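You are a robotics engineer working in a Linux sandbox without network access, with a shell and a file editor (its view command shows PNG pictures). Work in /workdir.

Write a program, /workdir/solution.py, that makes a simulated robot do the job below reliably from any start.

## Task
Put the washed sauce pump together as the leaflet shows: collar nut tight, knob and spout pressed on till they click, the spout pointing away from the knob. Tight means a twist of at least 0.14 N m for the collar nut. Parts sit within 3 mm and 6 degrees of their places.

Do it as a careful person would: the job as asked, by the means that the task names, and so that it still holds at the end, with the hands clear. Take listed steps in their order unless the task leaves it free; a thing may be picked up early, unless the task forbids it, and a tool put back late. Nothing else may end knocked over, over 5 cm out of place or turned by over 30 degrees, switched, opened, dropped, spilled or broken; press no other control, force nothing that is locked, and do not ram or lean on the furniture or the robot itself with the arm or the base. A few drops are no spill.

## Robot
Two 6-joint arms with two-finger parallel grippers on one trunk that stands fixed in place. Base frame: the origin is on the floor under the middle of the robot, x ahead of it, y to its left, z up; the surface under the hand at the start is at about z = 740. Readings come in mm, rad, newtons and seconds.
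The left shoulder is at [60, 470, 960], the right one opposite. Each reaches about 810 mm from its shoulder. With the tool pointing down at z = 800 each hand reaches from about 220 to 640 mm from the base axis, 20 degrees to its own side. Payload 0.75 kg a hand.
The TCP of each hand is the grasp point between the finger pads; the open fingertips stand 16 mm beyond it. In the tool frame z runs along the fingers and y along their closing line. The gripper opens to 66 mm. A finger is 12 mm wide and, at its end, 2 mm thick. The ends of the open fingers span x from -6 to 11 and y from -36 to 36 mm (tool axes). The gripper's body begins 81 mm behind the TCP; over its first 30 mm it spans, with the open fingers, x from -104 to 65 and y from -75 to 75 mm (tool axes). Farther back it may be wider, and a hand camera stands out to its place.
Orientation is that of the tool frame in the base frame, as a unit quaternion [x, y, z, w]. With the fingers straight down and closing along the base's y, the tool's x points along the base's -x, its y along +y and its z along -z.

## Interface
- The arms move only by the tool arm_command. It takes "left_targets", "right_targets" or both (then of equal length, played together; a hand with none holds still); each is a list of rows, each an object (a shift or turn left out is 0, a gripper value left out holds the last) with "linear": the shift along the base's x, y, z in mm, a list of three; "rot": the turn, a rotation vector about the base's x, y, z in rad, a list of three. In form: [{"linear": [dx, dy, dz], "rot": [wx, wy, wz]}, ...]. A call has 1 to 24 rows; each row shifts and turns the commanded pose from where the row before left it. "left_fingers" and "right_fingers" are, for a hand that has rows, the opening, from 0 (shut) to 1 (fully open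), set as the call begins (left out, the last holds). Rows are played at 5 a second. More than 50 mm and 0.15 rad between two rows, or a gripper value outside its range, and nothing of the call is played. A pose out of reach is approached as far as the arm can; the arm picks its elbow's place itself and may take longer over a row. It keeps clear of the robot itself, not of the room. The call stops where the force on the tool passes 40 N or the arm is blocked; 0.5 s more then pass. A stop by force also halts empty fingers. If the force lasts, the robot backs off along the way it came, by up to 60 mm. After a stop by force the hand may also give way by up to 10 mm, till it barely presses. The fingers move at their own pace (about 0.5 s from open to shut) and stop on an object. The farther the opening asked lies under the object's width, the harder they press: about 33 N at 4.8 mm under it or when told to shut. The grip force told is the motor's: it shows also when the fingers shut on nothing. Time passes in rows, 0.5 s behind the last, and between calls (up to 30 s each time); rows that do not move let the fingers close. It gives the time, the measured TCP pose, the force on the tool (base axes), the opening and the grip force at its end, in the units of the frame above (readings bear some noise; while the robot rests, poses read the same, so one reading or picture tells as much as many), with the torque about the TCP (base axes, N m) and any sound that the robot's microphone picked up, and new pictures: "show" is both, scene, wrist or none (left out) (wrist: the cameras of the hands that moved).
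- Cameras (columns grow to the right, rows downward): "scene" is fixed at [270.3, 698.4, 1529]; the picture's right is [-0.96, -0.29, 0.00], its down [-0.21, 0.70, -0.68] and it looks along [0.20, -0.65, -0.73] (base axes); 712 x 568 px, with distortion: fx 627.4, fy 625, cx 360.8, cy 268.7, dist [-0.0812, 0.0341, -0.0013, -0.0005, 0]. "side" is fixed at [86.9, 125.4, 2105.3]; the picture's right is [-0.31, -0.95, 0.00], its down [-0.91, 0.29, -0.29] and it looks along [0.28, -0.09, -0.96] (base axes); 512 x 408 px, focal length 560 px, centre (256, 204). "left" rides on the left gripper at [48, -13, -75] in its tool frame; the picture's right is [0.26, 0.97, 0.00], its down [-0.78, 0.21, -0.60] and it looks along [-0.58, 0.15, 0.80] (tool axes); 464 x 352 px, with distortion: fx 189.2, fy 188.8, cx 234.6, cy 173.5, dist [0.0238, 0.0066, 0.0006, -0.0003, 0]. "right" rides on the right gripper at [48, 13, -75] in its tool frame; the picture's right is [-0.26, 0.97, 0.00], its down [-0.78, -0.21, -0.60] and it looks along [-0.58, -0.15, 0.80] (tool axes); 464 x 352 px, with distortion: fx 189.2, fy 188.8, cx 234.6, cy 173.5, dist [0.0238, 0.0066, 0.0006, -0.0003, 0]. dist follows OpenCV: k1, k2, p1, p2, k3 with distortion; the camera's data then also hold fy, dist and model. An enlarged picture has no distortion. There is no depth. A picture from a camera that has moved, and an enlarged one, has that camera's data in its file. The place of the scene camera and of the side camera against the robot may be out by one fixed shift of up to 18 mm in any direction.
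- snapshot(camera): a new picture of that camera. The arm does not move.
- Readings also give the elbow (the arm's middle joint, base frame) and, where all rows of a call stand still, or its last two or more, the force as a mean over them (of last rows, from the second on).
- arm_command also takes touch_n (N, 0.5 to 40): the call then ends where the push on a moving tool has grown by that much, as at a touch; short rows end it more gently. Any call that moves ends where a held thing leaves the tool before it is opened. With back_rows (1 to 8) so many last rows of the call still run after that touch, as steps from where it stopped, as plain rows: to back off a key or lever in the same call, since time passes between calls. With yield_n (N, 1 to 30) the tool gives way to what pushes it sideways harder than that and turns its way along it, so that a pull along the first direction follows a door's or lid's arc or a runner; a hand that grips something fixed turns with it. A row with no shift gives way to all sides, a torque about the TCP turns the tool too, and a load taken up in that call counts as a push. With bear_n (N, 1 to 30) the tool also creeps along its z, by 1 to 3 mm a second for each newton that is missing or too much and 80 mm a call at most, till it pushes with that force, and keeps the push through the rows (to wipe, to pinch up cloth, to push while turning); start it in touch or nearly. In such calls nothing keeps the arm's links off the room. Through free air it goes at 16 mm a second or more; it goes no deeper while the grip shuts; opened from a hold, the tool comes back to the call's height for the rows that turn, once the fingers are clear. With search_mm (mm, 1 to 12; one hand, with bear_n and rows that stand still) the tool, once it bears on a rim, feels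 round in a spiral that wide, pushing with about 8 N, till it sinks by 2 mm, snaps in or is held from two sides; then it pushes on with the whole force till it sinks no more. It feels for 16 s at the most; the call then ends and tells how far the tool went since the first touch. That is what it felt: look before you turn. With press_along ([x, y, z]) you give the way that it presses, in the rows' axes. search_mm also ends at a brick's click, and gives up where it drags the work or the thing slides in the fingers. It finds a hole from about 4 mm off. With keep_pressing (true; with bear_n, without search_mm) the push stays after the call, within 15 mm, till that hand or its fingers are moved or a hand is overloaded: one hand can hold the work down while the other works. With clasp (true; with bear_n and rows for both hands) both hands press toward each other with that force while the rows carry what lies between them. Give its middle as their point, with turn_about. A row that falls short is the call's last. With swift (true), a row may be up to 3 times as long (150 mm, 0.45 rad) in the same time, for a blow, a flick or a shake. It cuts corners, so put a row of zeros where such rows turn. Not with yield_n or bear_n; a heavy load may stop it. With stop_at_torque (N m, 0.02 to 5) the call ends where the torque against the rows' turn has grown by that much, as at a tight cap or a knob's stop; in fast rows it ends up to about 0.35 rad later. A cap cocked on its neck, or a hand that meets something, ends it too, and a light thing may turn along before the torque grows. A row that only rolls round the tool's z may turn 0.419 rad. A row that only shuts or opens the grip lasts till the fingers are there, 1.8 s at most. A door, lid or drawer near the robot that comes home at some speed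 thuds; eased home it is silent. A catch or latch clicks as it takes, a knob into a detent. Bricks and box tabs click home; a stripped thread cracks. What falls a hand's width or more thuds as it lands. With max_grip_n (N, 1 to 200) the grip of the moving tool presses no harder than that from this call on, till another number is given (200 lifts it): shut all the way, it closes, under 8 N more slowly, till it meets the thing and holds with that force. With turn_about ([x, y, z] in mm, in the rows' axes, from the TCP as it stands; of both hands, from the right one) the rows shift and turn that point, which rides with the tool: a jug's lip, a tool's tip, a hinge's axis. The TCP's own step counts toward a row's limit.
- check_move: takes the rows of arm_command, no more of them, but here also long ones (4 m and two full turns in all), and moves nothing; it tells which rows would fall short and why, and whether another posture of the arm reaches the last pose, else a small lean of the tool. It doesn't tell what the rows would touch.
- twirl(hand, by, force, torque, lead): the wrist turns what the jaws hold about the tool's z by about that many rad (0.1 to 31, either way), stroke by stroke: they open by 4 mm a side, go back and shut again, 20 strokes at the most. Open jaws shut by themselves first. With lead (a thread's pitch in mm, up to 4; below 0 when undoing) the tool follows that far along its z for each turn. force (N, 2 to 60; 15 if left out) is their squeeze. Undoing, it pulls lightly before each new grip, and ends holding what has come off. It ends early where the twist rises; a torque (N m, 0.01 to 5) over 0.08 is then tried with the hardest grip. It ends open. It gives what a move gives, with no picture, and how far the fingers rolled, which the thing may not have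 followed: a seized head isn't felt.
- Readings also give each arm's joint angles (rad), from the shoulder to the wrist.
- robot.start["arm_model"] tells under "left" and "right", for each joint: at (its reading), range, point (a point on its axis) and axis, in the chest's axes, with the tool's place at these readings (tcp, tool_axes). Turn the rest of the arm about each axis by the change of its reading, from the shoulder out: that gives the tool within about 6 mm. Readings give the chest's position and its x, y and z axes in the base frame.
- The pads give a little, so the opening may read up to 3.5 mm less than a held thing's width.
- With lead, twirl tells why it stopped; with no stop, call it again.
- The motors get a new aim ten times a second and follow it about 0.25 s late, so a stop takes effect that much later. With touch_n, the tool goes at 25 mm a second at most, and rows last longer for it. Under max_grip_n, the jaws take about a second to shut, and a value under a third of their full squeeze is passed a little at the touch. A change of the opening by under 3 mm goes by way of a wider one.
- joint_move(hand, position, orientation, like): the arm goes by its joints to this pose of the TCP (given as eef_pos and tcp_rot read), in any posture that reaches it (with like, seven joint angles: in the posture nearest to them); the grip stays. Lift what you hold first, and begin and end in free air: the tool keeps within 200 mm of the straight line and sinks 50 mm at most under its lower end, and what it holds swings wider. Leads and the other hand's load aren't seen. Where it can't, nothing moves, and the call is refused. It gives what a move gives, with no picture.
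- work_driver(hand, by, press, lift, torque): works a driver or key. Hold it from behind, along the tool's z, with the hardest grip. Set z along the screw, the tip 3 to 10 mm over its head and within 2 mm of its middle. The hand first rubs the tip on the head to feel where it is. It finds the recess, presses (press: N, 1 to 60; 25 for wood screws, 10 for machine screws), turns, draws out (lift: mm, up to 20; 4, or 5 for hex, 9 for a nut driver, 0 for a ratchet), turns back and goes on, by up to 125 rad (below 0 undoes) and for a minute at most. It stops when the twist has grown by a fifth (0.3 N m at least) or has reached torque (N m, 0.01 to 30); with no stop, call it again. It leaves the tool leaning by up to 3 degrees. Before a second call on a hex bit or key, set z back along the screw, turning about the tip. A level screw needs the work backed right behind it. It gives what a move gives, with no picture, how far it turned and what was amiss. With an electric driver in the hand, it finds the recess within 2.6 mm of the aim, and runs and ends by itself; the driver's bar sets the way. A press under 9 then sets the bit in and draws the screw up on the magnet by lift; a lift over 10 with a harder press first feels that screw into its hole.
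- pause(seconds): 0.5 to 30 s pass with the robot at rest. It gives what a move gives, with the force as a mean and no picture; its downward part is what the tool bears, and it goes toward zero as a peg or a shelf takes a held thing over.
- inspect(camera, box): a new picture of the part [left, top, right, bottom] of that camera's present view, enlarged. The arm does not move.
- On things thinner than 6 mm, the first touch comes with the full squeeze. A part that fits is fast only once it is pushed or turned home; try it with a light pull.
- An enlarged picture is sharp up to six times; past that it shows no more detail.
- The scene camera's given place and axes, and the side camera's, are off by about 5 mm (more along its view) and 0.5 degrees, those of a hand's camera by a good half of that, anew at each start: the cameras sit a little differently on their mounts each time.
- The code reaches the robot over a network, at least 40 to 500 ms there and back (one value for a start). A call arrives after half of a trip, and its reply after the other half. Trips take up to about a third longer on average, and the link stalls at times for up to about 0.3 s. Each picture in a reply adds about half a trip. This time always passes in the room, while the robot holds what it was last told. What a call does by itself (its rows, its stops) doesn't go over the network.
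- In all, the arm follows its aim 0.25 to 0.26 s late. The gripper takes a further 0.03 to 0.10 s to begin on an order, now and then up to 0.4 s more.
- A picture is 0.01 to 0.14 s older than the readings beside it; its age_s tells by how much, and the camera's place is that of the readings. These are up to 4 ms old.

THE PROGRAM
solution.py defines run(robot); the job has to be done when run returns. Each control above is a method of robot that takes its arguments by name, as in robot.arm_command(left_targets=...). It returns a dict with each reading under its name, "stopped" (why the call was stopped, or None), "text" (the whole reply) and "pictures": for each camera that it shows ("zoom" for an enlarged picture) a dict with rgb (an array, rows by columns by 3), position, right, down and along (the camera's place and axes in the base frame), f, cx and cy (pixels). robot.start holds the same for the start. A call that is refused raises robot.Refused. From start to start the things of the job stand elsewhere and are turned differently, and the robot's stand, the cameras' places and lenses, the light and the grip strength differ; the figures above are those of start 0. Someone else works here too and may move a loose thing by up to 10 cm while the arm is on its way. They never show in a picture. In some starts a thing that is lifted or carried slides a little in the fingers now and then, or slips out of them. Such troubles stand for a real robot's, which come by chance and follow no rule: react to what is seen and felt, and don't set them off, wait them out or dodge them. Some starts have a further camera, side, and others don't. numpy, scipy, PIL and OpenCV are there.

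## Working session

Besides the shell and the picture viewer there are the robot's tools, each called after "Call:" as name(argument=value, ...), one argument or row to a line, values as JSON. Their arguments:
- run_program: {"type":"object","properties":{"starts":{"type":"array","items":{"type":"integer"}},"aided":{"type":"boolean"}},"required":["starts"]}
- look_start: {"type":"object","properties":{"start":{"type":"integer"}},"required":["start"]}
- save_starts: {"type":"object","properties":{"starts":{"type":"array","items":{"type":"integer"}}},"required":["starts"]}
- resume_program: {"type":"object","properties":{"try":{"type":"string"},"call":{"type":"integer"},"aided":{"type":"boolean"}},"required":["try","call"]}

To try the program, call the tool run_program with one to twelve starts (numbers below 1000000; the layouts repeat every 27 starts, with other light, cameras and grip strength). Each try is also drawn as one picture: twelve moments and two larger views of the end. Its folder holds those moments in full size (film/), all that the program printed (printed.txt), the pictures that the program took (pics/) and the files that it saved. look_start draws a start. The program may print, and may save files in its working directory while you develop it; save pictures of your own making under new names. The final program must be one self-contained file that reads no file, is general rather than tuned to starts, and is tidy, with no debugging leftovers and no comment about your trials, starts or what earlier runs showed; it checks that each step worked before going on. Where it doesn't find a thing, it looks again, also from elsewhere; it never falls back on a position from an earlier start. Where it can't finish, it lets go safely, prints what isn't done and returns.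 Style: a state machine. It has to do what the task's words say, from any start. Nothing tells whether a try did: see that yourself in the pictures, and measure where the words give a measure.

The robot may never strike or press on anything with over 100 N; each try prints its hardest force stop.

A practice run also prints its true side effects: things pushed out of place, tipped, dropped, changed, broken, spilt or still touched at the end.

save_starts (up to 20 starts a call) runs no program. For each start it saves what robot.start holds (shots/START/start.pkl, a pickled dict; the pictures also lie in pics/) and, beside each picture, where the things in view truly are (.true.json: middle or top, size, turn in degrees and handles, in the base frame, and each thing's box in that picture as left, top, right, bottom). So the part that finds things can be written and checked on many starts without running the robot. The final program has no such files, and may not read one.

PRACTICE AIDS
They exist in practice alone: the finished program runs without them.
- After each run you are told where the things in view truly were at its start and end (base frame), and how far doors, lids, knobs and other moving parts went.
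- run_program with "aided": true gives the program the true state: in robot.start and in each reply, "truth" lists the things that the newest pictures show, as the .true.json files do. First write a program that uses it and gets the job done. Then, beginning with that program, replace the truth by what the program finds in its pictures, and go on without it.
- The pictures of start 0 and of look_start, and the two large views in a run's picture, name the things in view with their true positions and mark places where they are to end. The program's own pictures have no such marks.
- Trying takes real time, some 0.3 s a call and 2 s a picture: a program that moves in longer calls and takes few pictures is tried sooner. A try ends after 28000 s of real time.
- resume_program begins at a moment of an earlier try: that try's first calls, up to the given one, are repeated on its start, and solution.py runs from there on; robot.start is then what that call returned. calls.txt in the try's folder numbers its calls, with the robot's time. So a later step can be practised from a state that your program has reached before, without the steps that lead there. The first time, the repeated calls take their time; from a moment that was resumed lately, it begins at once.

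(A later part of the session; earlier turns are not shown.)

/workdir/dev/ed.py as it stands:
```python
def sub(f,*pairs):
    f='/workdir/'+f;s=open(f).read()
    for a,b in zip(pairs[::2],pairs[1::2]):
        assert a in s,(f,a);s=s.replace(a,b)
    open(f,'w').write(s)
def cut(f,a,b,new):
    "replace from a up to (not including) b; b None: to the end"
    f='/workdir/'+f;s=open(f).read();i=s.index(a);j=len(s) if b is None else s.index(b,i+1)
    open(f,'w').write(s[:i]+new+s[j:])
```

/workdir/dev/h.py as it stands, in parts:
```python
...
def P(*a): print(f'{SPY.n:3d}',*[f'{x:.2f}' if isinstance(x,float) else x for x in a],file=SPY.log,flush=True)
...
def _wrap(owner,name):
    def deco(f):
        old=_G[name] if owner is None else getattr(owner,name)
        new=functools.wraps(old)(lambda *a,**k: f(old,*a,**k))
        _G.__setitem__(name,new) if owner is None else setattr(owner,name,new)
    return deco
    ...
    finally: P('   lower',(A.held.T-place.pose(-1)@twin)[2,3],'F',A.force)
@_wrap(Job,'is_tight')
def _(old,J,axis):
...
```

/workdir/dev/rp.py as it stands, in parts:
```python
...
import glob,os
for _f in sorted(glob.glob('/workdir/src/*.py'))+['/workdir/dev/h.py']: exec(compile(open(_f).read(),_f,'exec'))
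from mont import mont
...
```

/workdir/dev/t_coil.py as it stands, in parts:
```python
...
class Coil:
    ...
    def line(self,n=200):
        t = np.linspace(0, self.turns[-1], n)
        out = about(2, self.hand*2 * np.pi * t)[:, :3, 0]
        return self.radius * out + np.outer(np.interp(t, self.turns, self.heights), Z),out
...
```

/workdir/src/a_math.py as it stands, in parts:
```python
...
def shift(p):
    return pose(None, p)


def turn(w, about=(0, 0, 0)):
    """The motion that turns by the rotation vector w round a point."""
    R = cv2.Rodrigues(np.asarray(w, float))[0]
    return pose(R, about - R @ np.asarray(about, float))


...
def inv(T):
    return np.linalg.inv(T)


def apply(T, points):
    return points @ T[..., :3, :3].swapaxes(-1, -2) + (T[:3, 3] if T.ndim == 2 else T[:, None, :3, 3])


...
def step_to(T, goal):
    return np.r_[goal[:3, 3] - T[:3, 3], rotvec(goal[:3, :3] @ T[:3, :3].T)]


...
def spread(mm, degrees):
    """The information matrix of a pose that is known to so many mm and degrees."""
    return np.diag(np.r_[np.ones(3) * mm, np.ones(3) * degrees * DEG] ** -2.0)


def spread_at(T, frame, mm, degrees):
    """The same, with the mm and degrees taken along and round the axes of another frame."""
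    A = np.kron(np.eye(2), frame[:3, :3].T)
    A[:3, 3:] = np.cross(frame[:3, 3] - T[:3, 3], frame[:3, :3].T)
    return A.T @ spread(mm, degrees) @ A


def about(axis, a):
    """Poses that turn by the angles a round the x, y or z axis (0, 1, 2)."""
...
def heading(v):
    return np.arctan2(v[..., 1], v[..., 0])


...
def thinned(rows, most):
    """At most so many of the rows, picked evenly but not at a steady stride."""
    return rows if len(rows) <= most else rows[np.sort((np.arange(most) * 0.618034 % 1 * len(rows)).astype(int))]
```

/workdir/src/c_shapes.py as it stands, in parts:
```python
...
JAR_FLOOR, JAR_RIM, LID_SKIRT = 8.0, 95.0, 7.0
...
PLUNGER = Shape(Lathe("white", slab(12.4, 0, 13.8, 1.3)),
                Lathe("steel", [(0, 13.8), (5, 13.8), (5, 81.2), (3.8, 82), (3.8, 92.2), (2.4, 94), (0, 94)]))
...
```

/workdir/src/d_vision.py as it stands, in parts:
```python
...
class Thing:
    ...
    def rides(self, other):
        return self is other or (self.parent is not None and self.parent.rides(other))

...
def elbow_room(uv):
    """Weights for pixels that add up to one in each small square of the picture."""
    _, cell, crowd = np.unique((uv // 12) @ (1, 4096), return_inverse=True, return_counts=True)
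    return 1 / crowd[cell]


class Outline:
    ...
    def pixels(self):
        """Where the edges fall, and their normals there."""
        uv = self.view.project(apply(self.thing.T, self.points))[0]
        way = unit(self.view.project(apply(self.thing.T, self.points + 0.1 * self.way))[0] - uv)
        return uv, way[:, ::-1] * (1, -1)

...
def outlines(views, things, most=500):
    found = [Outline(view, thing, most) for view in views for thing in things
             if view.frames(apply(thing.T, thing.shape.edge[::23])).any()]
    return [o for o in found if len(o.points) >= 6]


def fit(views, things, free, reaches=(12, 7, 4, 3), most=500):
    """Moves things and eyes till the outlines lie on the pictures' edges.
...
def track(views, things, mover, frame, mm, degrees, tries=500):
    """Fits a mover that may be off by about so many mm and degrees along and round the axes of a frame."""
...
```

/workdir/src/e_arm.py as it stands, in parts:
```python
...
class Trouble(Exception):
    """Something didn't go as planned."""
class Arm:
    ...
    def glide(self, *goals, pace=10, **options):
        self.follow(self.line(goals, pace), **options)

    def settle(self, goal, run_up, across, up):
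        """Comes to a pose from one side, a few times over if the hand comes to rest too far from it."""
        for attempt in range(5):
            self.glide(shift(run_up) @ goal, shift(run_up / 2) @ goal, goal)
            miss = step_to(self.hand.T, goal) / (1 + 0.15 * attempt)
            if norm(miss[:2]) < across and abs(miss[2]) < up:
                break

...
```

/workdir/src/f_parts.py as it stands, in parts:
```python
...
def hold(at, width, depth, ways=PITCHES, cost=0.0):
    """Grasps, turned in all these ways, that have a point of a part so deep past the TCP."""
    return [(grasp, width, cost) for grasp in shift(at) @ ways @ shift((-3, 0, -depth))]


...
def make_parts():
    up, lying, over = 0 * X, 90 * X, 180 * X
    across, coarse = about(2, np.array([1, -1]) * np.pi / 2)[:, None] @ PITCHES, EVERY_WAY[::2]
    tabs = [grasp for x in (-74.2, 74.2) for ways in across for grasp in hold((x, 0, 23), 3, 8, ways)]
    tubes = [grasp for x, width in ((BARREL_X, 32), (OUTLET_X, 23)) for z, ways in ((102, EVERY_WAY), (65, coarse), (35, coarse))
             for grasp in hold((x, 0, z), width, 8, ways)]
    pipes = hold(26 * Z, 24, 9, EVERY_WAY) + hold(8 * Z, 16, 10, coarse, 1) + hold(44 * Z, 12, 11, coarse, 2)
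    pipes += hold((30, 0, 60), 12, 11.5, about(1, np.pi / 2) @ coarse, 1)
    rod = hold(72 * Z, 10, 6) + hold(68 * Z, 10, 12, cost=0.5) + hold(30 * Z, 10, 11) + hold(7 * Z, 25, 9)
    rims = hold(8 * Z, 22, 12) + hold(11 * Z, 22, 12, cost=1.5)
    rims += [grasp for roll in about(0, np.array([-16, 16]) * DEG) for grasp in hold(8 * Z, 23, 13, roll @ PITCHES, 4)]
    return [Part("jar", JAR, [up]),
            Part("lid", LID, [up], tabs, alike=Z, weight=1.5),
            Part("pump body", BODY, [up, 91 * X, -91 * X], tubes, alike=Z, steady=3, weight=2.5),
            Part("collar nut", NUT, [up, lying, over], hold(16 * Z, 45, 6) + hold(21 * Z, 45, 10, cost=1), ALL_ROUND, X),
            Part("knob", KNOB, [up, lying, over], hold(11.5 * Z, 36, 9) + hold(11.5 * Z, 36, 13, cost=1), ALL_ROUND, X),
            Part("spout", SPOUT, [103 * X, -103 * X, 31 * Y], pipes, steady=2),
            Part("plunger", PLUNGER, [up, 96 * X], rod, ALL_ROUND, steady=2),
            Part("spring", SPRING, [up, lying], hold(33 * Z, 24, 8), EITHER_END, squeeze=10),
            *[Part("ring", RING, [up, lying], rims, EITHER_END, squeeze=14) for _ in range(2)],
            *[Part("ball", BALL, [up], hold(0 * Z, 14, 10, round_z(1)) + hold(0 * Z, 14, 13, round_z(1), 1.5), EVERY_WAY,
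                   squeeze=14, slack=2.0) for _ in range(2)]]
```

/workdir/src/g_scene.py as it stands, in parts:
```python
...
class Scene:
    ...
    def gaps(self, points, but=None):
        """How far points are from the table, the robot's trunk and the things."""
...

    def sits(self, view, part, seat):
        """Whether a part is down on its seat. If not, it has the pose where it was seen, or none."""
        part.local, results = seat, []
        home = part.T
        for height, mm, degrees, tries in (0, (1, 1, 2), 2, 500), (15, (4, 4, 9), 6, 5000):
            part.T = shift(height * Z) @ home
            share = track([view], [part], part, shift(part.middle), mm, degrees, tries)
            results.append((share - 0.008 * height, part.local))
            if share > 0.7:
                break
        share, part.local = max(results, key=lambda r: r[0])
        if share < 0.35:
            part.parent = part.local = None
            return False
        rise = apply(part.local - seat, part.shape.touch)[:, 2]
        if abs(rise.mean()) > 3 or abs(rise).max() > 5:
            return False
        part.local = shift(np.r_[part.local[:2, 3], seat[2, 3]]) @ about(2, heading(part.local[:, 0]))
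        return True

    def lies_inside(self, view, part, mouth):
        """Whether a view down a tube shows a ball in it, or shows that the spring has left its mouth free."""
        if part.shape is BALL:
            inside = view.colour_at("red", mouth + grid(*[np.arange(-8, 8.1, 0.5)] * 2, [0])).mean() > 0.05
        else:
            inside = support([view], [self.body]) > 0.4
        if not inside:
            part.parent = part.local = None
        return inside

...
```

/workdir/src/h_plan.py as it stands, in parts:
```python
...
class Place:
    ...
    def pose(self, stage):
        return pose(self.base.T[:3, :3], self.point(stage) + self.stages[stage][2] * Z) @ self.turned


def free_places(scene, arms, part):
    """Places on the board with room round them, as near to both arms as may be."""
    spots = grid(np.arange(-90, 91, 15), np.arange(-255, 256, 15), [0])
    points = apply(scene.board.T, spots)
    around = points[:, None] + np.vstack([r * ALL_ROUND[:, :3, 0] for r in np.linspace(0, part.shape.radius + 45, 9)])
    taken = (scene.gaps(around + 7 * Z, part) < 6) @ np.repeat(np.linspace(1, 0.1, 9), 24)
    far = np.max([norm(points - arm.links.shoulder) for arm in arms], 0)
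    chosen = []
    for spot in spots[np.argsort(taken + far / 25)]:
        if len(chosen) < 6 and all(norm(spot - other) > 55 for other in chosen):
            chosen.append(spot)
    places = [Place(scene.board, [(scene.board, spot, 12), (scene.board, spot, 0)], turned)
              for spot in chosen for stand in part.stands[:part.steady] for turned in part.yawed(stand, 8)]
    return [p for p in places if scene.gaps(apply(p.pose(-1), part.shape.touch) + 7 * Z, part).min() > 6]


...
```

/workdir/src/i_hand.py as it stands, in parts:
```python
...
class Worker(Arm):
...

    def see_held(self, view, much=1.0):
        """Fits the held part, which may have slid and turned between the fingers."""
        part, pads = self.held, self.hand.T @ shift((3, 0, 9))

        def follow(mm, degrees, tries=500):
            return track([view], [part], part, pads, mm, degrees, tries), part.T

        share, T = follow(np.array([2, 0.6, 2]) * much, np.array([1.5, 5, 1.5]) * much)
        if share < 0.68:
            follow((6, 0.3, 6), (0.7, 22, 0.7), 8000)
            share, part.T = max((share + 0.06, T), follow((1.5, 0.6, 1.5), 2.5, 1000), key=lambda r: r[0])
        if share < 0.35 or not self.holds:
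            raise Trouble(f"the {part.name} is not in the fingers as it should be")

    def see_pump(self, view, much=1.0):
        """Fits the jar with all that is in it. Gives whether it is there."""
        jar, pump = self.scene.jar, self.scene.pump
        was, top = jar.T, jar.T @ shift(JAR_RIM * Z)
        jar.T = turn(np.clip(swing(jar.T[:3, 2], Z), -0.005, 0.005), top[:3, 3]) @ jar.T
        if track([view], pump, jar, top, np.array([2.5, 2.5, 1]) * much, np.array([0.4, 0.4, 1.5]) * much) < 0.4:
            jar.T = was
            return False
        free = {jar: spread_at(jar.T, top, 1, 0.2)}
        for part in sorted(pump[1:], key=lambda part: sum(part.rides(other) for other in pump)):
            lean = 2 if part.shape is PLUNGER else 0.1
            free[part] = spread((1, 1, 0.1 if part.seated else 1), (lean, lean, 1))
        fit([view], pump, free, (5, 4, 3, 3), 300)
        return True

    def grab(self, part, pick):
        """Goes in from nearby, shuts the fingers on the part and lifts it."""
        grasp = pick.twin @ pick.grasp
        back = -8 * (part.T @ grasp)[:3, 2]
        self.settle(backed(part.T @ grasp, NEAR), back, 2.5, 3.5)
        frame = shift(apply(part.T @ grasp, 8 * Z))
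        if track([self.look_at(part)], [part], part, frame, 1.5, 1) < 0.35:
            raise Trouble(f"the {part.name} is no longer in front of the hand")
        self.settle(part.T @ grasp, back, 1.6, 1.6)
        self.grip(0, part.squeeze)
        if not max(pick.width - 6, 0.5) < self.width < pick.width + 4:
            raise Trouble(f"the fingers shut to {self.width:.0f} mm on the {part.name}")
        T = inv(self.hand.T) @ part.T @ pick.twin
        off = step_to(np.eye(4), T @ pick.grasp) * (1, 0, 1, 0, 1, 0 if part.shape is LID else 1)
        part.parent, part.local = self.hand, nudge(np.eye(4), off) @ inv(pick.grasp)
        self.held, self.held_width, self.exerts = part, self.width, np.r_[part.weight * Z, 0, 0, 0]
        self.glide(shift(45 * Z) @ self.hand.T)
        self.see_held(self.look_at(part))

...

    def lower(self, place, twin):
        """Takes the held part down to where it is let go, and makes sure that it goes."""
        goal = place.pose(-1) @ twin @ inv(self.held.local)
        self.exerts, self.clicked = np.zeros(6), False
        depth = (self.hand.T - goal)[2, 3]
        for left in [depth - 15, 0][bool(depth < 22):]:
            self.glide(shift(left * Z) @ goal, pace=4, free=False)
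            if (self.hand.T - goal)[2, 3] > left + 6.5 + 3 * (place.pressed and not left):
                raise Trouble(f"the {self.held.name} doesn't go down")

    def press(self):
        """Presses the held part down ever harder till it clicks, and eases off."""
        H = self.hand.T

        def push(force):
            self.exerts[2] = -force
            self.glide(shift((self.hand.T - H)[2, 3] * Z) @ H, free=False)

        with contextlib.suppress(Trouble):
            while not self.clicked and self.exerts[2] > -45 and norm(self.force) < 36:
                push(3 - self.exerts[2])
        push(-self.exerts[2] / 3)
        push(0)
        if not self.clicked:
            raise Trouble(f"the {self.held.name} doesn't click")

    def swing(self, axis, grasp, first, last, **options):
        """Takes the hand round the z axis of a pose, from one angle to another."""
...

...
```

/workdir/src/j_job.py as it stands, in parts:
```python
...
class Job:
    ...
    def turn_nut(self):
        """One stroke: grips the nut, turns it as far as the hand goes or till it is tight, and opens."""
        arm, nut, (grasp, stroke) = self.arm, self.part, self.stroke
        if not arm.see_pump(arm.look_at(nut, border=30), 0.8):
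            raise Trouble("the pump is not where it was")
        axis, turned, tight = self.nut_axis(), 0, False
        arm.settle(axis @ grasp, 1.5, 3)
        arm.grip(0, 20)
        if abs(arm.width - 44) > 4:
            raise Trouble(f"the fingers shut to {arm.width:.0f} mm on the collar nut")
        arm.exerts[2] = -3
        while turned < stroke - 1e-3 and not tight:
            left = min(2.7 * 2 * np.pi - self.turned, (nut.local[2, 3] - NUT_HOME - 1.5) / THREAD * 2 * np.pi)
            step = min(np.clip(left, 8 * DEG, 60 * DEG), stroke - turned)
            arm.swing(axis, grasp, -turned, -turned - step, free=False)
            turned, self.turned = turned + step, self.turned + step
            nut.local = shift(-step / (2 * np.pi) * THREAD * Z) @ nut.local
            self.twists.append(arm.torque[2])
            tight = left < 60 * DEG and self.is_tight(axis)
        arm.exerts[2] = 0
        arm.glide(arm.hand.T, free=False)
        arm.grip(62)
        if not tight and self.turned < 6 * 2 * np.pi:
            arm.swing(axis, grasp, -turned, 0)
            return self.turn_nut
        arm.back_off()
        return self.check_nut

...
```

View /workdir/start0/pics/000_scene.png

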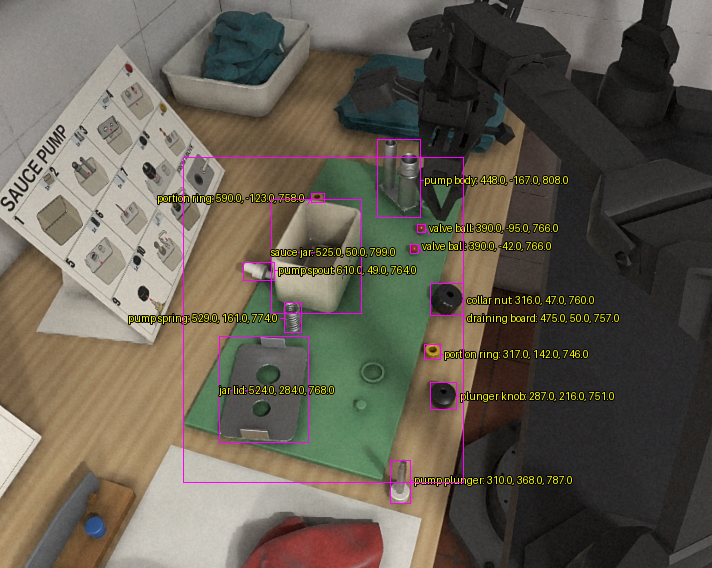

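```bash
cd /workdir && cat > /tmp/e1.py <<'EOF'
import sys; sys.path.insert(0,'dev')
from ed import *
sub('src/j_job.py','arm.settle(axis @ grasp, 1.5, 3)','arm.settle(axis @ grasp, -8 * (axis @ grasp)[:3, 2], 1.5, 3)')
sub('src/f_parts.py','hold((x, 0, 23), 3, 8, ways)','hold((x, 0, 23), 4, 8, ways)','EITHER_END, squeeze=10)','EITHER_END, squeeze=18)')
sub('src/h_plan.py','''    return [p for p in places if scene.gaps(apply(p.pose(-1), part.shape.touch) + 7 * Z, part).min() > 6]''',
'''    body = np.vstack([part.shape.touch, thinned(part.shape.skin, 900)])
    return [place for place in places if scene.gaps(apply(place.pose(-1), body) + 3 * Z, part).min() > 2]''')
cut('src/i_hand.py','    def see_held','    def grab','''    def see_held(self, view, much=1.0):
        """Fits the held part, which may have slid and turned between the fingers. Open work shows too little."""
        part, pads, share = self.held, self.hand.T @ shift((3, 0, 9)), 1

        def follow(mm, degrees, tries=500):
            return track([view], [part], part, pads, mm, degrees, tries), part.T

        if not part.shape.gaps:
            share, T = follow(np.array([2, 0.6, 2]) * much, np.array([1.5, 5, 1.5]) * much)
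        if share < 0.68:
            follow((6, 0.3, 6), (0.7, 22, 0.7), 8000)
            share, part.T = max((share + 0.06, T), follow((1.5, 0.6, 1.5), 2.5, 1000), key=lambda r: r[0])
        if share < 0.35 or not self.holds:
            raise Trouble(f"the {part.name} is not in the fingers as it should be")

    def see_pump(self, view, much=1.0):
        """Fits the jar with all that is in it. Gives False if it should show where it was, but doesn't."""
        jar, pump = self.scene.jar, self.scene.pump
        if sum(elbow_room(line.pixels()[0]) @ line.border for line in outlines([view], pump, 250)) < 15:
            return True
        was, top, results = jar.T, jar.T @ shift(JAR_RIM * Z), []
        for wide in 1, 3:
            jar.T = turn(np.clip(swing(was[:3, 2], Z), -0.005, 0.005), top[:3, 3]) @ was
            mm, degrees = np.array([(2.5 * wide, 2.5 * wide, wide), (0.4, 0.4, 1.5 * wide)]) * much
            results.append((track([view], pump, jar, top, mm, degrees, 500 * wide ** 2) - 0.03 * wide, jar.T))
            if results[-1][0] > 0.57:
                break
        share, jar.T = max(results, key=lambda r: r[0])
        if share < 0.37:
            jar.T = was
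            return False
        free = {jar: spread_at(jar.T, top, 1, 0.2)}
        for part in sorted(pump[1:], key=lambda part: sum(part.rides(other) for other in pump)):
            lean = 2 if part.shape is PLUNGER else 0.1
            free[part] = spread((1, 1, 0.1 if part.seated else 1), (lean, lean, 1))
        fit([view], pump, free, (5, 4, 3, 3), 300)
        return True

''')
cut('src/i_hand.py','    def lower','    def press','''    def lower(self, place, twin):
        """Takes the held part down to where it is let go, with a little stirring so that it slips over rims."""
        goal = place.pose(-1) @ twin @ inv(self.held.local)
        self.exerts, self.clicked = np.zeros(6), False
        depth = (self.hand.T - goal)[2, 3]
        for radius in (2.5, 4.5) * bool(depth > 15 and place.base is not self.scene.board):
            spiral = [shift(r * radius * about(2, k * np.pi / 3)[:3, 0] + (depth - min(8 + 0.7 * k, 13)) * Z) @ goal
                      for k, r in enumerate([0, 0.3, 0.5, 0.7] + [1] * 7 + [0.5, 0])]
            self.glide(*spiral, pace=6, free=False)
            if (self.hand.T - goal)[2, 3] < depth - 9:
                break
        for left in [depth - 16, 0][bool(depth < 22):]:
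            self.glide(shift(left * Z) @ goal, pace=4, free=False)
            if (self.hand.T - goal)[2, 3] > left + 6.5 + 3 * (place.pressed and not left):
                raise Trouble(f"the {self.held.name} doesn't go down")

''')
cut('src/g_scene.py','    def sits','    def lies_inside','''    def sits(self, view, part, seat):
        """Whether a part is down on its seat. If not, it has the pose where it was seen, or none."""
        part.local, results = seat, []
        home = part.T
        for handicap, height, mm, degrees, tries in ((0, 0, (1, 1, 0.5), (0.5, 0.5, 2), 300), (0.08, 0, (1, 1, 2.5), 3, 800),
                                                     (0.13, 15, (4, 4, 9), 6, 5000)):
            part.T = shift(height * Z) @ home
            results.append((track([view], [part], part, shift(part.middle), mm, degrees, tries) - handicap, part.local))
            if results[-1][0] > 0.75:
                break
        share, part.local = max(results, key=lambda r: r[0])
        if share < 0.35:
            part.parent = part.local = None
            return False
        rise = apply(part.local - seat, part.shape.touch)[:, 2]
        if abs(rise.mean()) > 3 or abs(rise).max() > 5:
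            return False
        part.local = shift(np.r_[part.local[:2, 3], seat[2, 3]]) @ about(2, heading(part.local[:, 0]))
        return True

''')
sub('dev/h.py','''@_wrap(Job,'is_tight')''','''@_wrap(Arm,'glide')
def _(old,A,*g,**k):
    old(A,*g,**k)
    if len(g)>10 and k.get('pace')==6: P('   stir',step_to(g[-1],A.hand.T)[:3],'F',A.force)
@_wrap(Job,'is_tight')''')
EOF
python3 /tmp/e1.py && python3 dev/build.py h && cat dev/cfg.json; ls runs; du -sh runs; df -h /workdir | tail -1
```

```text
2181 lines
{"troubles":3}
002_start0
003_start0
005_start2
006_start2
006_start32
007_start2
008_start0
008_start10
008_start12
008_start14
008_start15
008_start4
008_start5
008_start9
009_start0
010_start0
011_start0
012_start0
013_start0
014_start0
015_start0
016_start2
016_start5
016_start9
017_start5
017_start9
018_start14
018_start2
018_start5
018_start9
2.8G	runs
/dev/vda        252G  4.9G   77G   6% /
```

Call:
run_program(
  starts=[2,5,9,14],
  aided=true,
)

```text
start 2: the program ran to its end; ended at 1069 s after 638 calls; force stops 1, the hardest at 41 N; side effects: pump spout is still touched; picture: runs/019_start2/film.png
truly, at the start (base frame, mm): pump body middle [577.0, -174.0, 808.0], turned 25.0 degrees; jar lid middle [535.0, 307.0, 768.0], turned -74.0 degrees; valve ball middle [390.0, -42.0, 766.0], turned 90.0 degrees; valve ball middle [390.0, -95.0, 766.0], turned 90.0 degrees; pump spring middle [350.0, 54.0, 774.0], turned 142.0 degrees; pump plunger middle [309.0, -15.0, 787.0], turned 157.0 degrees; portion ring middle [472.0, -222.0, 758.0], turned -150.0 degrees; portion ring middle [425.0, -168.0, 758.0], turned -93.0 degrees; collar nut middle [310.0, 190.0, 754.0], turned -157.0 degrees; plunger knob middle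 [410.0, 183.0, 764.0], turned -119.0 degrees; pump spout middle [464.0, -77.0, 764.0], turned -30.0 degrees; sauce jar middle [525.0, 50.0, 799.0], turned -90.0 degrees; draining board middle [475.0, 50.0, 757.0], turned -90.0 degrees; folded teal t-shirt middle [478.0, -514.0, 769.0], turned -89.0 degrees; folded teal t-shirt middle [495.0, -509.0, 749.0], turned -91.0 degrees
truly, at the end (base frame, mm): pump body middle [525.0, 52.0, 816.0], turned -90.0 degrees; jar lid middle [525.0, 50.0, 856.0], turned -90.0 degrees; pump spring middle [525.0, 76.0, 808.0], turned -121.0 degrees; pump plunger middle [525.0, 75.0, 878.0], turned 89.0 degrees; portion ring middle [525.0, 75.0, 884.0], turned -83.0 degrees; portion ring middle [525.0, 75.0, 896.0], turned -164.0 degrees; collar nut middle [525.0, 75.0, 864.0], turned 138.0 degrees; plunger knob middle [525.0, 75.0, 924.0], turned -90.0 degrees; pump spout middle [525.0, -12.0, 891.0], turned -89.0 degrees; sauce jar middle [525.0, 50.0, 799.0], turned -90.0 degrees; draining board middle [475.0, 50.0, 757.0], turned -90.0 degrees; leaflet middle [793.0, 123.0, 873.0], turned -102.0 degrees; red napkin middle [386.0, 506.0, 765.0], its own corners [[406.0, 493.0, 743.0], [313.0, 586.0, 743.0], [307.0, 543.0, 743.0], [382.0, 458.0, 743.0]], 24% lying open
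TROUBLES spout

start 5: the program ran to its end; ended at 900 s after 528 calls; force stops 0; side effects: none; picture: runs/019_start5/film.png
truly, at the start (base frame, mm): pump body middle [577.0, -229.0, 808.0], turned -73.0 degrees; jar lid middle [593.0, 206.0, 768.0], turned 28.0 degrees; valve ball middle [390.0, -92.0, 766.0], turned 90.0 degrees; valve ball middle [390.0, -145.0, 766.0], turned 90.0 degrees; pump spring middle [444.0, 345.0, 764.0], turned 80.0 degrees; pump plunger middle [352.0, 100.0, 799.0], turned -128.0 degrees; portion ring middle [443.0, 291.0, 758.0], turned 80.0 degrees; portion ring middle [346.0, -204.0, 758.0], turned 127.0 degrees; collar nut middle [298.0, 39.0, 754.0], turned -121.0 degrees; plunger knob middle [341.0, 195.0, 763.0], turned 123.0 degrees; pump spout middle [471.0, -229.0, 764.0], turned 145.0 degrees; sauce jar middle [525.0, 0.0, 799.0], turned -90.0 degrees; draining board middle [475.0, 0.0, 757.0], turned -90.0 degrees
truly, at the end (base frame, mm): pump body middle [526.0, 2.0, 816.0], turned -90.0 degrees; jar lid middle [525.0, 1.0, 856.0], turned -90.0 degrees; valve ball middle [526.0, 26.0, 787.0], turned -46.0 degrees; pump spring middle [525.0, 26.0, 808.0], turned -46.0 degrees; pump plunger middle [525.0, 26.0, 878.0], turned -83.0 degrees; portion ring middle [526.0, 26.0, 896.0], turned 31.0 degrees; portion ring middle [526.0, 26.0, 884.0], turned -135.0 degrees; collar nut middle [526.0, 26.0, 864.0], turned 4.0 degrees; plunger knob middle [525.0, 26.0, 924.0], turned -146.0 degrees; pump spout middle [525.0, -61.0, 888.0], turned -90.0 degrees; red napkin middle [386.0, 456.0, 765.0], its own corners [[406.0, 443.0, 743.0], [313.0, 536.0, 743.0], [307.0, 493.0, 743.0], [382.0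, 408.0, 743.0]], 24% lying open; folded teal t-shirt middle [478.0, -564.0, 769.0], turned -89.0 degrees
The pump is put together.

start 9: the program ran to its end; ended at 206 s after 110 calls; force stops 0; side effects: pump lid is still touched; picture: runs/019_start9/film.png
truly, at the start (base frame, mm): pump body middle [626.0, -260.0, 808.0], turned -79.0 degrees; jar lid middle [608.0, 220.0, 768.0], turned -5.0 degrees; valve ball middle [440.0, -92.0, 766.0], turned 90.0 degrees; valve ball middle [440.0, -145.0, 766.0], turned 90.0 degrees; pump spring middle [351.0, 157.0, 762.0], turned 9.0 degrees; pump plunger middle [486.0, 203.0, 799.0], turned 41.0 degrees; portion ring middle [463.0, 262.0, 758.0], turned -46.0 degrees; portion ring middle [502.0, -254.0, 758.0], turned 30.0 degrees; collar nut middle [388.0, -147.0, 766.0], turned -116.0 degrees; plunger knob middle [394.0, 268.0, 763.0], turned 167.0 degrees; pump spout middle [392.0, -246.0, 762.0], turned 66.0 degrees; draining board middle [525.0, 0.0, 757.0], turned -90.0 degrees; sauce jar middle [575.0, 0.0, 799.0], turned -90.0 degrees; red napkin middle [436.0, 456.0, 765.0], its own corners [[456.0, 443.0, 743.0], [363.0, 536.0, 743.0], [357.0, 494.0, 743.0], [431.0, 409.0, 743.0]], 24% lying open
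truly, at the end (base frame, mm): pump body middle [578.0, 2.0, 816.0], turned -90.0 degrees; jar lid middle [576.0, 1.0, 881.0], turned -88.0 degrees; valve ball middle [440.0, -92.0, 766.0], turned 90.0 degrees; valve ball middle [440.0, -145.0, 766.0], turned 90.0 degrees; pump spring middle [351.0, 157.0, 762.0], turned 9.0 degrees; pump plunger middle [486.0, 203.0, 799.0], turned 41.0 degrees; portion ring middle [463.0, 262.0, 758.0], turned -46.0 degrees; portion ring middle [502.0, -254.0, 758.0], turned 30.0 degrees; collar nut middle [388.0, -147.0, 766.0], turned -116.0 degrees; plunger knob middle [394.0, 268.0, 763.0], turned 167.0 degrees; pump spout middle [392.0, -246.0, 762.0], turned 66.0 degrees; sauce jar middle [575.0, 0.0, 799.0], turned -90.0 degrees; draining board middle [525.0, 0.0, 757.0], turned -90.0 degrees; leaflet middle [836.0, -85.0, 873.0], turned -83.0 degrees; red napkin middle [436.0, 456.0, 765.0], its own corners [[456.0, 443.0, 743.0], [363.0, 536.0, 743.0], [357.0, 494.0, 743.0], [431.0, 409.0, 743.0]], 24% lying open; blue marker peg middle [693.0, 475.0, 760.0], turned -90.0 degrees
TROUBLES lid

start 14: the program ran to its end; ended at 313 s after 199 calls; force stops 0; side effects: pump spring is still touched; picture: runs/019_start14/film.png
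truly, at the start (base frame, mm): pump body middle [381.0, 105.0, 808.0], turned 81.0 degrees; jar lid middle [561.0, 275.0, 768.0], turned 57.0 degrees; valve ball middle [390.0, -42.0, 766.0], turned 90.0 degrees; valve ball middle [390.0, -95.0, 766.0], turned 90.0 degrees; pump spring middle [308.0, -46.0, 751.0], turned 90.0 degrees; pump plunger middle [613.0, 135.0, 799.0], turned -115.0 degrees; portion ring middle [610.0, 60.0, 758.0], turned 122.0 degrees; portion ring middle [303.0, 124.0, 746.0], turned 164.0 degrees; collar nut middle [308.0, 223.0, 754.0], turned 60.0 degrees; plunger knob middle [355.0, 375.0, 754.0], turned 149.0 degrees; pump spout middle [449.0, -253.0, 762.0], turned 58.0 degrees; sauce jar middle [525.0, 50.0, 799.0], turned -90.0 degrees; draining board middle [475.0, 50.0, 757.0], turned -90.0 degrees
truly, at the end (base frame, mm): pump body middle [527.0, 53.0, 816.0], turned -90.0 degrees; jar lid middle [527.0, 51.0, 857.0], turned -90.0 degrees; valve ball middle [527.0, 22.0, 842.0], turned -137.0 degrees; pump spring middle [533.0, 77.0, 895.0], turned 51.0 degrees; pump plunger middle [613.0, 135.0, 799.0], turned -115.0 degrees; portion ring middle [610.0, 60.0, 758.0], turned 122.0 degrees; portion ring middle [303.0, 124.0, 746.0], turned 164.0 degrees; collar nut middle [308.0, 223.0, 754.0], turned 60.0 degrees; plunger knob middle [355.0, 376.0, 754.0], turned 149.0 degrees; pump spout middle [449.0, -253.0, 762.0], turned 58.0 degrees; sauce jar middle [525.0, 50.0, 799.0], turned -90.0 degrees; draining board middle [475.0, 50.0, 757.0], turned -90.0 degrees; leaflet middle [881.0, -4.0, 873.0], turned -85.0 degrees; red napkin middle [386.0, 506.0, 765.0], its own corners [[406.0, 493.0, 743.0], [313.0, 586.0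, 743.0], [307.0, 543.0, 743.0], [381.0, 459.0, 743.0]], 24% lying open
TROUBLES spring
```

```bash
cd /workdir; for s in 2 5 9 14; do echo == $s; dev/lg 019_start$s 0 9999 | grep -E "TROUBLE|true |RELAY|stir|lower|!" | cut -c1-150 | awk '/true /{if(p)print;p=0;next}{print;p=/TROUBLE/}'; done
```

```text
== 2
 24 RELAY [395. 14. 752.]
 29 lower 1.44 F [0. -1. 5.8]
 70 stir [-1. 1.2 -4.9] F [7.4 -7.5 -6.3]
 71 lower 1.16 F [3.7 -1.8 3.6]
 82 ! stopped in row 5 (left hand): the held thing left the tool; the commanded pose is now the measured one
 82 TROUBLE the left arm was stopped in row 5 (left hand): the held thing left the tool; the commanded pose is now the measured one
 82 true [535 308 768] t0 y-76 mine [550. 316. 817.]
124 stir [-0.2 0.8 -3.4] F [10.8 -10. -3.5]
126 lower 0.60 F [0.5 0.8 3.4]
145 lower 0.60 F [-9.9 7.9 -0.4]
168 lower 1.56 F [-11.7 9.9 -1.]
199 stir [-0.1 -0.4 1.5] F [12.2 -10.1 -0.9]
201 lower 1.19 F [-0.7 -0.3 2.]
224 stir [0.1 -0.8 -0.3] F [11.5 -10.1 -0.3]
226 lower 0.66 F [0.2 -1.5 2.9]
263 stir [0. 0.1 0.7] F [6.3 -4.7 -2.8]
264 lower 0.09 F [0.7 -0.2 2.5]
416 stir [1.3 -0.1 -1.1] F [-7.7 -6.9 1.1]
418 lower -0.74 F [-0.5 -0.4 3.3]
446 stir [-0.3 -0.5 0.] F [-8.2 -6.8 1.8]
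448 lower 7.13 F [-0.2 0.6 3.2]
448 TROUBLE the ring doesn't go down
448 true [526 75 809] t0 y-123 [525 73 884] t0 y-86 [523 71 916] t7 y-153 mine [535. 83. 919.]
456 stir [-1.3 0.3 1.] F [-10.1 -8.2 1.3]
458 lower 7.55 F [1.4 2.6 3.9]
458 TROUBLE the ring doesn't go down
458 true [524 75 808] t0 y-122 [523 73 884] t0 y-84 [523 70 917] t9 y-137 mine [535. 83. 921.]
459 RELAY [470. -166. 752.]
463 lower 0.69 F [-9.5 -2.7 4.7]
487 stir [-0.5 -0.6 -2.2] F [-8.5 -6.9 1.7]
489 lower 5.10 F [2.6 0.9 3.1]
512 stir [0.9 0.1 1.8] F [10.8 -8.5 -0.7]
513 lower 1.43 F [1.6 0.1 2.]
514 ! heard: snap
531 RELAY [534. 27. 873.]
550 stir [2.3 -1.2 -0.4] F [-10.5 -6.7 2.3]
551 lower 1.98 F [-6.2 -4.7 2.8]
575 stir [0.9 -0. 1.8] F [-9.2 -6.7 1.]
577 lower 2.93 F [-2.4 -0.5 1.6]
589 TROUBLE the spout doesn't click
589 true [525 -13 890] t1 y-89 mine [536. -4. 891.]
600 stir [0.3 -0.8 0.4] F [-11.6 -6.9 1.9]
602 lower 1.27 F [1.4 1. 2.]
615 ! stops so far: 1, the hardest at 41 N / stopped in row 1 (right hand): the force on the tool passed its limit at 41 N (the readings are from afte
616 ! stops so far: 1, the hardest at 41 N
617 ! stops so far: 1, the hardest at 41 N
617 TROUBLE the spout doesn't click
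617 true [528 -11 894] t1 y-89 mine [538. -3. 896.]
618 ! stops so far: 1, the hardest at 41 N
619 ! stops so far: 1, the hardest at 41 N
621 ! stops so far: 1, the hardest at 41 N
622 ! stops so far: 1, the hardest at 41 N
624 ! stops so far: 1, the hardest at 41 N
624 stir [-0.5 -0.6 4.] F [-8.5 -4.4 1.9]
625 ! stops so far: 1, the hardest at 41 N
625 lower 2.21 F [-10.1 -6.5 1.3]
626 ! stops so far: 1, the hardest at 41 N
627 ! stops so far: 1, the hardest at 41 N
628 ! stops so far: 1, the hardest at 41 N
629 ! stops so far: 1, the hardest at 41 N
630 ! stops so far: 1, the hardest at 41 N
631 ! stops so far: 1, the hardest at 41 N
632 ! stops so far: 1, the hardest at 41 N
633 ! stops so far: 1, the hardest at 41 N
634 ! stops so far: 1, the hardest at 41 N
635 ! stops so far: 1, the hardest at 41 N
636 ! stops so far: 1, the hardest at 41 N
637 ! stops so far: 1, the hardest at 41 N
638 ! stops so far: 1, the hardest at 41 N
638 TROUBLE the spout doesn't click
638 true [525 -12 890] t1 y-89 mine [534. -5. 894.]
== 5
 40 stir [-0.9 -0.4 -4.8] F [-7.2 -9. -2.5]
 41 lower 1.35 F [-0.3 -1. 3.2]
 59 RELAY [534. 172. 752.]
 63 lower 1.03 F [-1.2 1.9 5.2]
 84 stir [-0.4 2.1 1.6] F [-1.3 0. -3.8]
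 86 lower 14.00 F [1.4 1.1 8.5]
 86 TROUBLE the lid doesn't go down
 86 true [526 4 882] t11 y-92 mine [531. -8. 868.]
 93 stir [-0.7 -0.2 -0.2] F [5.8 -6.4 -3.4]
 95 lower 2.86 F [0.1 -1.1 2.1]
117 lower 2.74 F [12.5 13. -1.]
118 ! heard: thud
136 lower 0.15 F [-10.1 -8.2 -0.1]
147 TROUBLE the spring is not where it was
147 true [444 345 764] t0 y80 mine None
181 stir [1.8 -0.8 12.7] F [6.8 -8.1 4.4]
182 stir [-0.9 2.2 -1.4] F [4.4 -4.5 -2.7]
184 lower 1.71 F [-3.3 4. 1.8]
205 stir [0.5 -0. 0.8] F [10.6 -10.7 -0.7]
207 lower 2.18 F [0.2 -0.1 2.2]
236 stir [0.1 -1.2 0.3] F [9.6 -10.3 -2.]
237 lower 0.20 F [-0.9 -1.1 3.1]
413 stir [-0.3 -1.5 0.9] F [-8.2 -9.6 0.4]
415 lower 1.71 F [0.9 -0.1 2.5]
438 stir [-0.3 -0.9 0.] F [6.9 -9.5 -2.6]
440 lower 0.91 F [-0.1 -1.2 1.6]
462 stir [-0.7 -0.7 -1.6] F [8.4 -9.1 -1.3]
463 lower 3.08 F [6.4 -7.1 -1.]
466 ! heard: snap
484 RELAY [524. -38. 871.]
494 stir [-0.2 -1.4 0.2] F [-6.4 -3.2 2.4]
495 lower 5.16 F [-8.2 -6.3 6.]
517 stir [0.2 -0.5 1.2] F [-10.6 -6.6 1.1]
519 lower 1.41 F [2.2 -0.1 2.2]
520 ! heard: snap
== 9
 42 stir [-2.4 -0.2 -6.6] F [-9.8 -9.8 -2.2]
 43 lower 1.84 F [0.7 0.7 4.8]
 68 stir [0.6 -0.4 5.7] F [7.4 -7.5 -0.3]
 69 stir [1. -0.2 5.2] F [10.9 -11.5 -0.8]
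 70 lower 22.59 F [-4.5 5.7 5.]
 70 TROUBLE the lid doesn't go down
 70 true [575 3 881] t2 y-89 mine [580. -5. 878.]
 83 stir [1.1 -1.6 5.5] F [14.5 -15.4 -1.2]
 84 stir [-0.1 -2.2 5.5] F [9.6 -10.6 -3.7]
 85 lower 24.68 F [3.3 -4.7 3.5]
 85 TROUBLE the lid doesn't go down
 85 true [575 1 881] t4 y-89 mine [579. -7. 880.]
 86 RELAY [601. 188. 752.]
 90 lower 2.33 F [-2.3 0.2 1.9]
108 stir [2.4 -1. 6.5] F [7.8 -11.6 -0.5]
109 stir [2.6 -1.3 7.5] F [10.1 -11.6 -0.2]
110 lower 25.67 F [4.2 -2.7 8.4]
110 TROUBLE the lid doesn't go down
110 true [576 1 881] t4 y-88 mine [581. -6. 881.]
== 14
 32 RELAY [389. 41. 752.]
 37 lower 2.83 F [1.6 2.1 4.9]
 70 stir [-0.9 1.2 -3.5] F [12. -12.8 -4.7]
 71 lower 2.11 F [-2.6 3. 2.8]
 93 stir [3.7 1.3 6.9] F [11.6 -8.6 3.]
 94 stir [0.5 0.8 -2.4] F [13.1 -11.2 -2.8]
 96 lower 1.73 F [5.1 -5.1 8.8]
114 lower 2.24 F [11. -11.1 0.]
115 ! heard: thud
138 lower 3.55 F [13.3 -11.7 0.2]
170 stir [1. 1.7 12.7] F [-5.8 -10.5 8.4]
171 stir [1.3 0.2 12.8] F [-2.5 -6.6 7.4]
172 lower 27.14 F [-3.3 -7.3 9.9]
172 TROUBLE the spring doesn't go down
172 true [531 78 894] t178 y55 mine [529. 83. 903.]
188 stir [2.1 -0.6 10.2] F [-4.3 -9.8 12.]
189 stir [2.9 -2.1 7.5] F [-4.7 -8. 10.2]
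190 lower 24.10 F [-2.3 -4.3 12.4]
190 TROUBLE the spring doesn't go down
190 true [536 76 895] t177 y53 mine [531. 80. 900.]
197 stir [1.7 1.2 12.6] F [-5.6 -10.8 10.4]
198 stir [1.1 0.4 12.3] F [-3.1 -6.6 10.2]
199 lower 21.51 F [-5. -10.1 11.2]
199 TROUBLE the spring doesn't go down
199 true [533 77 895] t179 y51 mine [529. 84. 898.]
```

```bash
cd /workdir && dev/lg 019_start5 0 9999 | grep -E "twist|push|CHECK_NUT|TURN_NUT|TRUE" | tail -60
```

```text
 44 TRUE [525, 0, 799.0] -90.00 | body [0 2] z760 t0 y-90
 98 TRUE [525, 0, 799.0] -90.00 | body [0 2] z760 t0 y-91 | lid [1 1] z840 t0 y-90
122 TRUE [525, 0, 799.0] -90.00 | body [0 2] z760 t0 y-91 | lid [1 1] z840 t0 y-90 | ball [1 26] z778 t109 y-40
141 TRUE [525, 0, 799.0] -90.00 | body [0 2] z760 t0 y-91 | lid [1 1] z840 t0 y-90 | ball [0 -29] z832 t159 y-128 | ball [1 26] z778 t109 y-40
190 TRUE [525, 0, 799.0] -90.00 | body [1 2] z760 t0 y-91 | lid [1 1] z840 t0 y-90 | ball [1 -29] z832 t159 y-128 | ball [1 26] z778 t109 y-40 | spring [1 26] z786 t0 y-46
210 TRUE [525, 0, 799.0] -90.00 | body [1 2] z760 t0 y-91 | lid [1 1] z840 t0 y-90 | ball [1 -29] z832 t159 y-128 | ball [1 26] z778 t109 y-40 | spring [1 26] z786 t0 y-46 | plunger [1 26] z831 t0 y-8
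240 TRUE [525, 0, 799.0] -90.00 | body [1 2] z760 t0 y-90 | lid [1 1] z840 t0 y-90 | ball [1 -29] z832 t161 y-127 | ball [1 26] z778 t108 y-34 | spring [1 26] z786 t0 y-46 | plunger [1 26] z831 t0 y-8
243 TURN_NUT collar nut left t=420
251 TURN_NUT collar nut left t=434
259 TURN_NUT collar nut left t=448
267 TURN_NUT collar nut left t=462
275 TURN_NUT collar nut left t=476
283 TURN_NUT collar nut left t=490
291 TURN_NUT collar nut left t=504
299 TURN_NUT collar nut left t=518
307 TURN_NUT collar nut left t=533
316 TURN_NUT collar nut left t=549
332 TURN_NUT collar nut left t=570
350 TURN_NUT collar nut left t=595
363 twist 2.97 0.18 0.10 0.00 90.35
365 twist 2.99 0.28 0.10 1.49 90.21
367 twist 3.00 0.35 0.10 1.42 90.13
370 TURN_NUT collar nut left t=622
375 twist 3.02 0.32 0.10 -0.17 89.80
377 twist 3.04 0.51 0.10 0.27 89.65
379 twist 3.07 0.41 0.10 -0.61 90.51
382 CHECK_NUT collar nut left t=639
384 TRUE [525, 0, 799.0] -90.00 | body [0 2] z760 t0 y-92 | lid [0 1] z840 t0 y-90 | ball [-1 -29] z832 t158 y-130 | ball [0 26] z779 t106 y-47 | spring [0 26] z786 t0 y-47 | plunger [0 26] z831 t0 y-
418 TRUE [525, 0, 799.0] -90.00 | body [0 2] z760 t0 y-92 | lid [0 1] z840 t0 y-90 | ball [-1 -29] z832 t158 y-130 | ball [0 26] z779 t106 y-47 | spring [0 26] z786 t0 y-47 | plunger [0 26] z831 t0 y-
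443 TRUE [525, 0, 799.0] -90.00 | body [0 2] z760 t0 y-92 | lid [0 1] z840 t0 y-90 | ball [-1 -29] z832 t158 y-130 | ball [0 26] z779 t106 y-47 | spring [0 26] z786 t0 y-47 | plunger [0 26] z831 t0 y-
465 push -6.00 [520.6 21.3 936.6] [5.4 -4.5 3.1]
466 push -9.00 [522.8 20.1 934.9] [-4.5 5. 12.3]
471 TRUE [525, 0, 799.0] -90.00 | body [0 2] z760 t0 y-92 | lid [0 1] z840 t0 y-90 | ball [-1 -29] z832 t158 y-130 | ball [0 26] z779 t106 y-47 | spring [0 26] z786 t0 y-47 | plunger [0 26] z831 t0 y-
525 TRUE [525, 0, 799.0] -90.00 | body [1 2] z760 t0 y-90 | lid [0 1] z840 t0 y-90 | ball [0 -29] z832 t158 y-129 | ball [1 26] z779 t106 y-46 | spring [0 26] z786 t0 y-46 | plunger [0 26] z831 t0 y-8
```

```bash
cd /workdir && for s in 2 5 9 14; do grep real= runs/019_start$s/log.txt | tail -1; stat -c '%y' runs/019_start$s/start.pkl runs/019_start$s/log.txt; ls runs/019_start$s/pics | grep -c png; done; nproc; free -m; dev/lg 019_start9 43 110
```

```text
620 PUT spout right t=1044 real=2586 cpu=144
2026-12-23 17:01:58.489264310 +0000
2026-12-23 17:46:43.491256857 +0000
177
525 FINISH  right t=889 real=2139 cpu=121
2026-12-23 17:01:58.761245644 +0000
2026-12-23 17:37:38.144748572 +0000
158
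105 PUT lid left t=194 real=452 cpu=37
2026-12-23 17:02:00.180844585 +0000
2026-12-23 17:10:05.411907764 +0000
46
193 PUT spring right t=301 real=720 cpu=63
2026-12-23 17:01:58.504303506 +0000
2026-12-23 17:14:39.295568416 +0000
73
2
               total        used        free      shared  buff/cache   available
Mem:            3984         357        3047          13         816        3627
Swap:              0           0           0
 43 lower 1.84 F [0.7 0.7 4.8]
 44 grip 40.70 0.20 [1. -1.1 -1.4] F [-3.8 -3.2 1.9]
 45 CHECK pump body right t=84
 46 track jar 0.82 [0.6 1.5 2.2][-0. -0.2 0.2]
 46 track pump body 0.81 [0.7 0.1 0.7][-0. -0.1 0.2]
 46 TRUE [575, 0, 799.0] -90.00 | body [1 2] z760 t0 y-90
 46 NEXT_STEP pump body right t=84
 46 PLAN lid right t=84
 46 pick 5.98 left 4
 46 true [608 220 768] t0 y-5 mine [609. 213. 769.]
 46 APPROACH lid right t=84
 52 fingers 0.56 [-1. -0.6 0.1][0.2 0.2 -0.3]
 52 orient 0.83 [1.1 -4.7 0.][-1. 4.2 -1.] at [502. 216. 956.] pitch 28
 54 orient 0.82 [0.1 0.2 0.3][-0.1 -0.1 -0.2] at [536. 197. 846.] pitch 29
 55 loose lid 0.82 61 [1. 0.2 -0.3][0.5 -0.1 0.2]
 55 loose lid 0.61 37 [0.2 0.2 0.1][-0.4 0. -0.2]
 55 pick 4.42 left 4
 55 TAKE lid left t=105
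 56 settle 1 [-0.3 0.1 -1.6]
 57 track lid 0.93 [-0.1 0.2 -0.2][0.1 -0. -0.1]
 59 settle 2 [0.8 -0.1 1.3]
 60 grip 3.00 29.00 [-0.1 0.8 -0.2] F [-5.2 4.1 3.5]
 62 track lid 0.86 [-0.7 1.1 -0.6][0.1 0.7 0.5]
 62 CARRY lid left t=116
 64 orient 0.86 [1.9 0.9 1.4][-0. -0.5 0.] at [580. 71. 926.] pitch 31
 64 track lid 0.84 [0.8 -0.3 -0.7][-0.1 0.1 -0.3]
 64 PUT lid left t=121
 66 settle 2 [0.5 0.2 2.1]
 67 track lid 0.88 [0. -0.3 -0.2][-0.2 -0.1 -0.6]
 68 stir [0.6 -0.4 5.7] F [7.4 -7.5 -0.3]
 69 stir [1. -0.2 5.2] F [10.9 -11.5 -0.8]
 70 lower 22.59 F [-4.5 5.7 5.]
 70 TROUBLE the lid doesn't go down
 70 true [575 3 881] t2 y-89 mine [580. -5. 878.]
 70 RECOVER lid left t=134
 71 CARRY lid left t=136
 73 orient 0.87 [1. 0.1 1.4][-0. 0.1 -0.1] at [573. 70. 931.] pitch 30
 73 track lid 0.81 [0.2 0. 0.1][-0.4 -0.3 -0.1]
 73 PUT lid left t=137
 77 settle 4 [0.8 0.1 2.]
 78 track lid 0.85 [-0.3 -0.1 0.1][0.3 0.1 -0.1]
 81 settle 3 [-0.3 -0.9 1.1]
 82 track lid 0.88 [0.1 0. -0.2][0.1 0. 0.1]
 83 stir [1.1 -1.6 5.5] F [14.5 -15.4 -1.2]
 84 stir [-0.1 -2.2 5.5] F [9.6 -10.6 -3.7]
 85 lower 24.68 F [3.3 -4.7 3.5]
 85 TROUBLE the lid doesn't go down
 85 true [575 1 881] t4 y-89 mine [579. -7. 880.]
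 85 RECOVER lid left t=158
 86 CARRY lid left t=160
 86 RELAY [601. 188. 752.]
 88 orient 0.81 [-1.6 1.3 -0.2][-0.9 0. -0.6] at [649. 248. 822.] pitch 31
 88 track lid 0.87 [0.1 0.1 -0.][-1.5 -1.7 0.3]
 88 PUT lid left t=166
 89 settle 1 [-0. 1.5 0.5]
 90 lower 2.33 F [-2.3 0.2 1.9]
 91 grip 21.00 0.10 [1.4 -0.3 0.3] F [-1.9 0. 0.7]
 92 PLAN lid left t=173
 92 pick 1.06 left 4
 92 true [602 194 768] t0 y-134 mine [601. 188. 768.]
 92 APPROACH lid left t=173
 94 orient 0.74 [-0.3 -0.4 -1.3][0.2 -0.5 0.2] at [636. 259. 840.] pitch 38
 95 loose lid 0.79 54 [2.7 -2.2 -0.7][0. 0.1 0.9]
 95 loose lid 0.59 30 [-0.6 0.8 0.8][0.4 -0.1 0.6]
 95 pick 1.10 left 4
 95 TAKE lid left t=175
 97 settle 2 [1.7 -0.2 0.3]
 98 track lid 0.92 [-0.1 -0.2 0.3][-0.1 -0.1 0.]
 99 settle 1 [-0.7 -1.2 0.1]
100 grip 3.00 29.30 [0.3 -1. 0.4] F [-6.2 1.3 3.7]
102 track lid 0.92 [1. -0.9 -0.7][-0.3 0.3 -1.7]
102 CARRY lid left t=186
105 orient 0.88 [2.4 -0.6 3.8][-0.4 1.1 -0.2] at [573. 66. 939.] pitch 36
105 track lid 0.87 [-0.3 0.1 -0.4][0.6 -0.2 0.1]
105 PUT lid left t=194
106 settle 1 [0.1 -0.4 0.9]
107 track lid 0.84 [0.2 -0. -0.][-0.2 0.4 0.1]
108 stir [2.4 -1. 6.5] F [7.8 -11.6 -0.5]
109 stir [2.6 -1.3 7.5] F [10.1 -11.6 -0.2]
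110 lower 25.67 F [4.2 -2.7 8.4]
110 TROUBLE the lid doesn't go down
110 true [576 1 881] t4 y-88 mine [581. -6. 881.]
```

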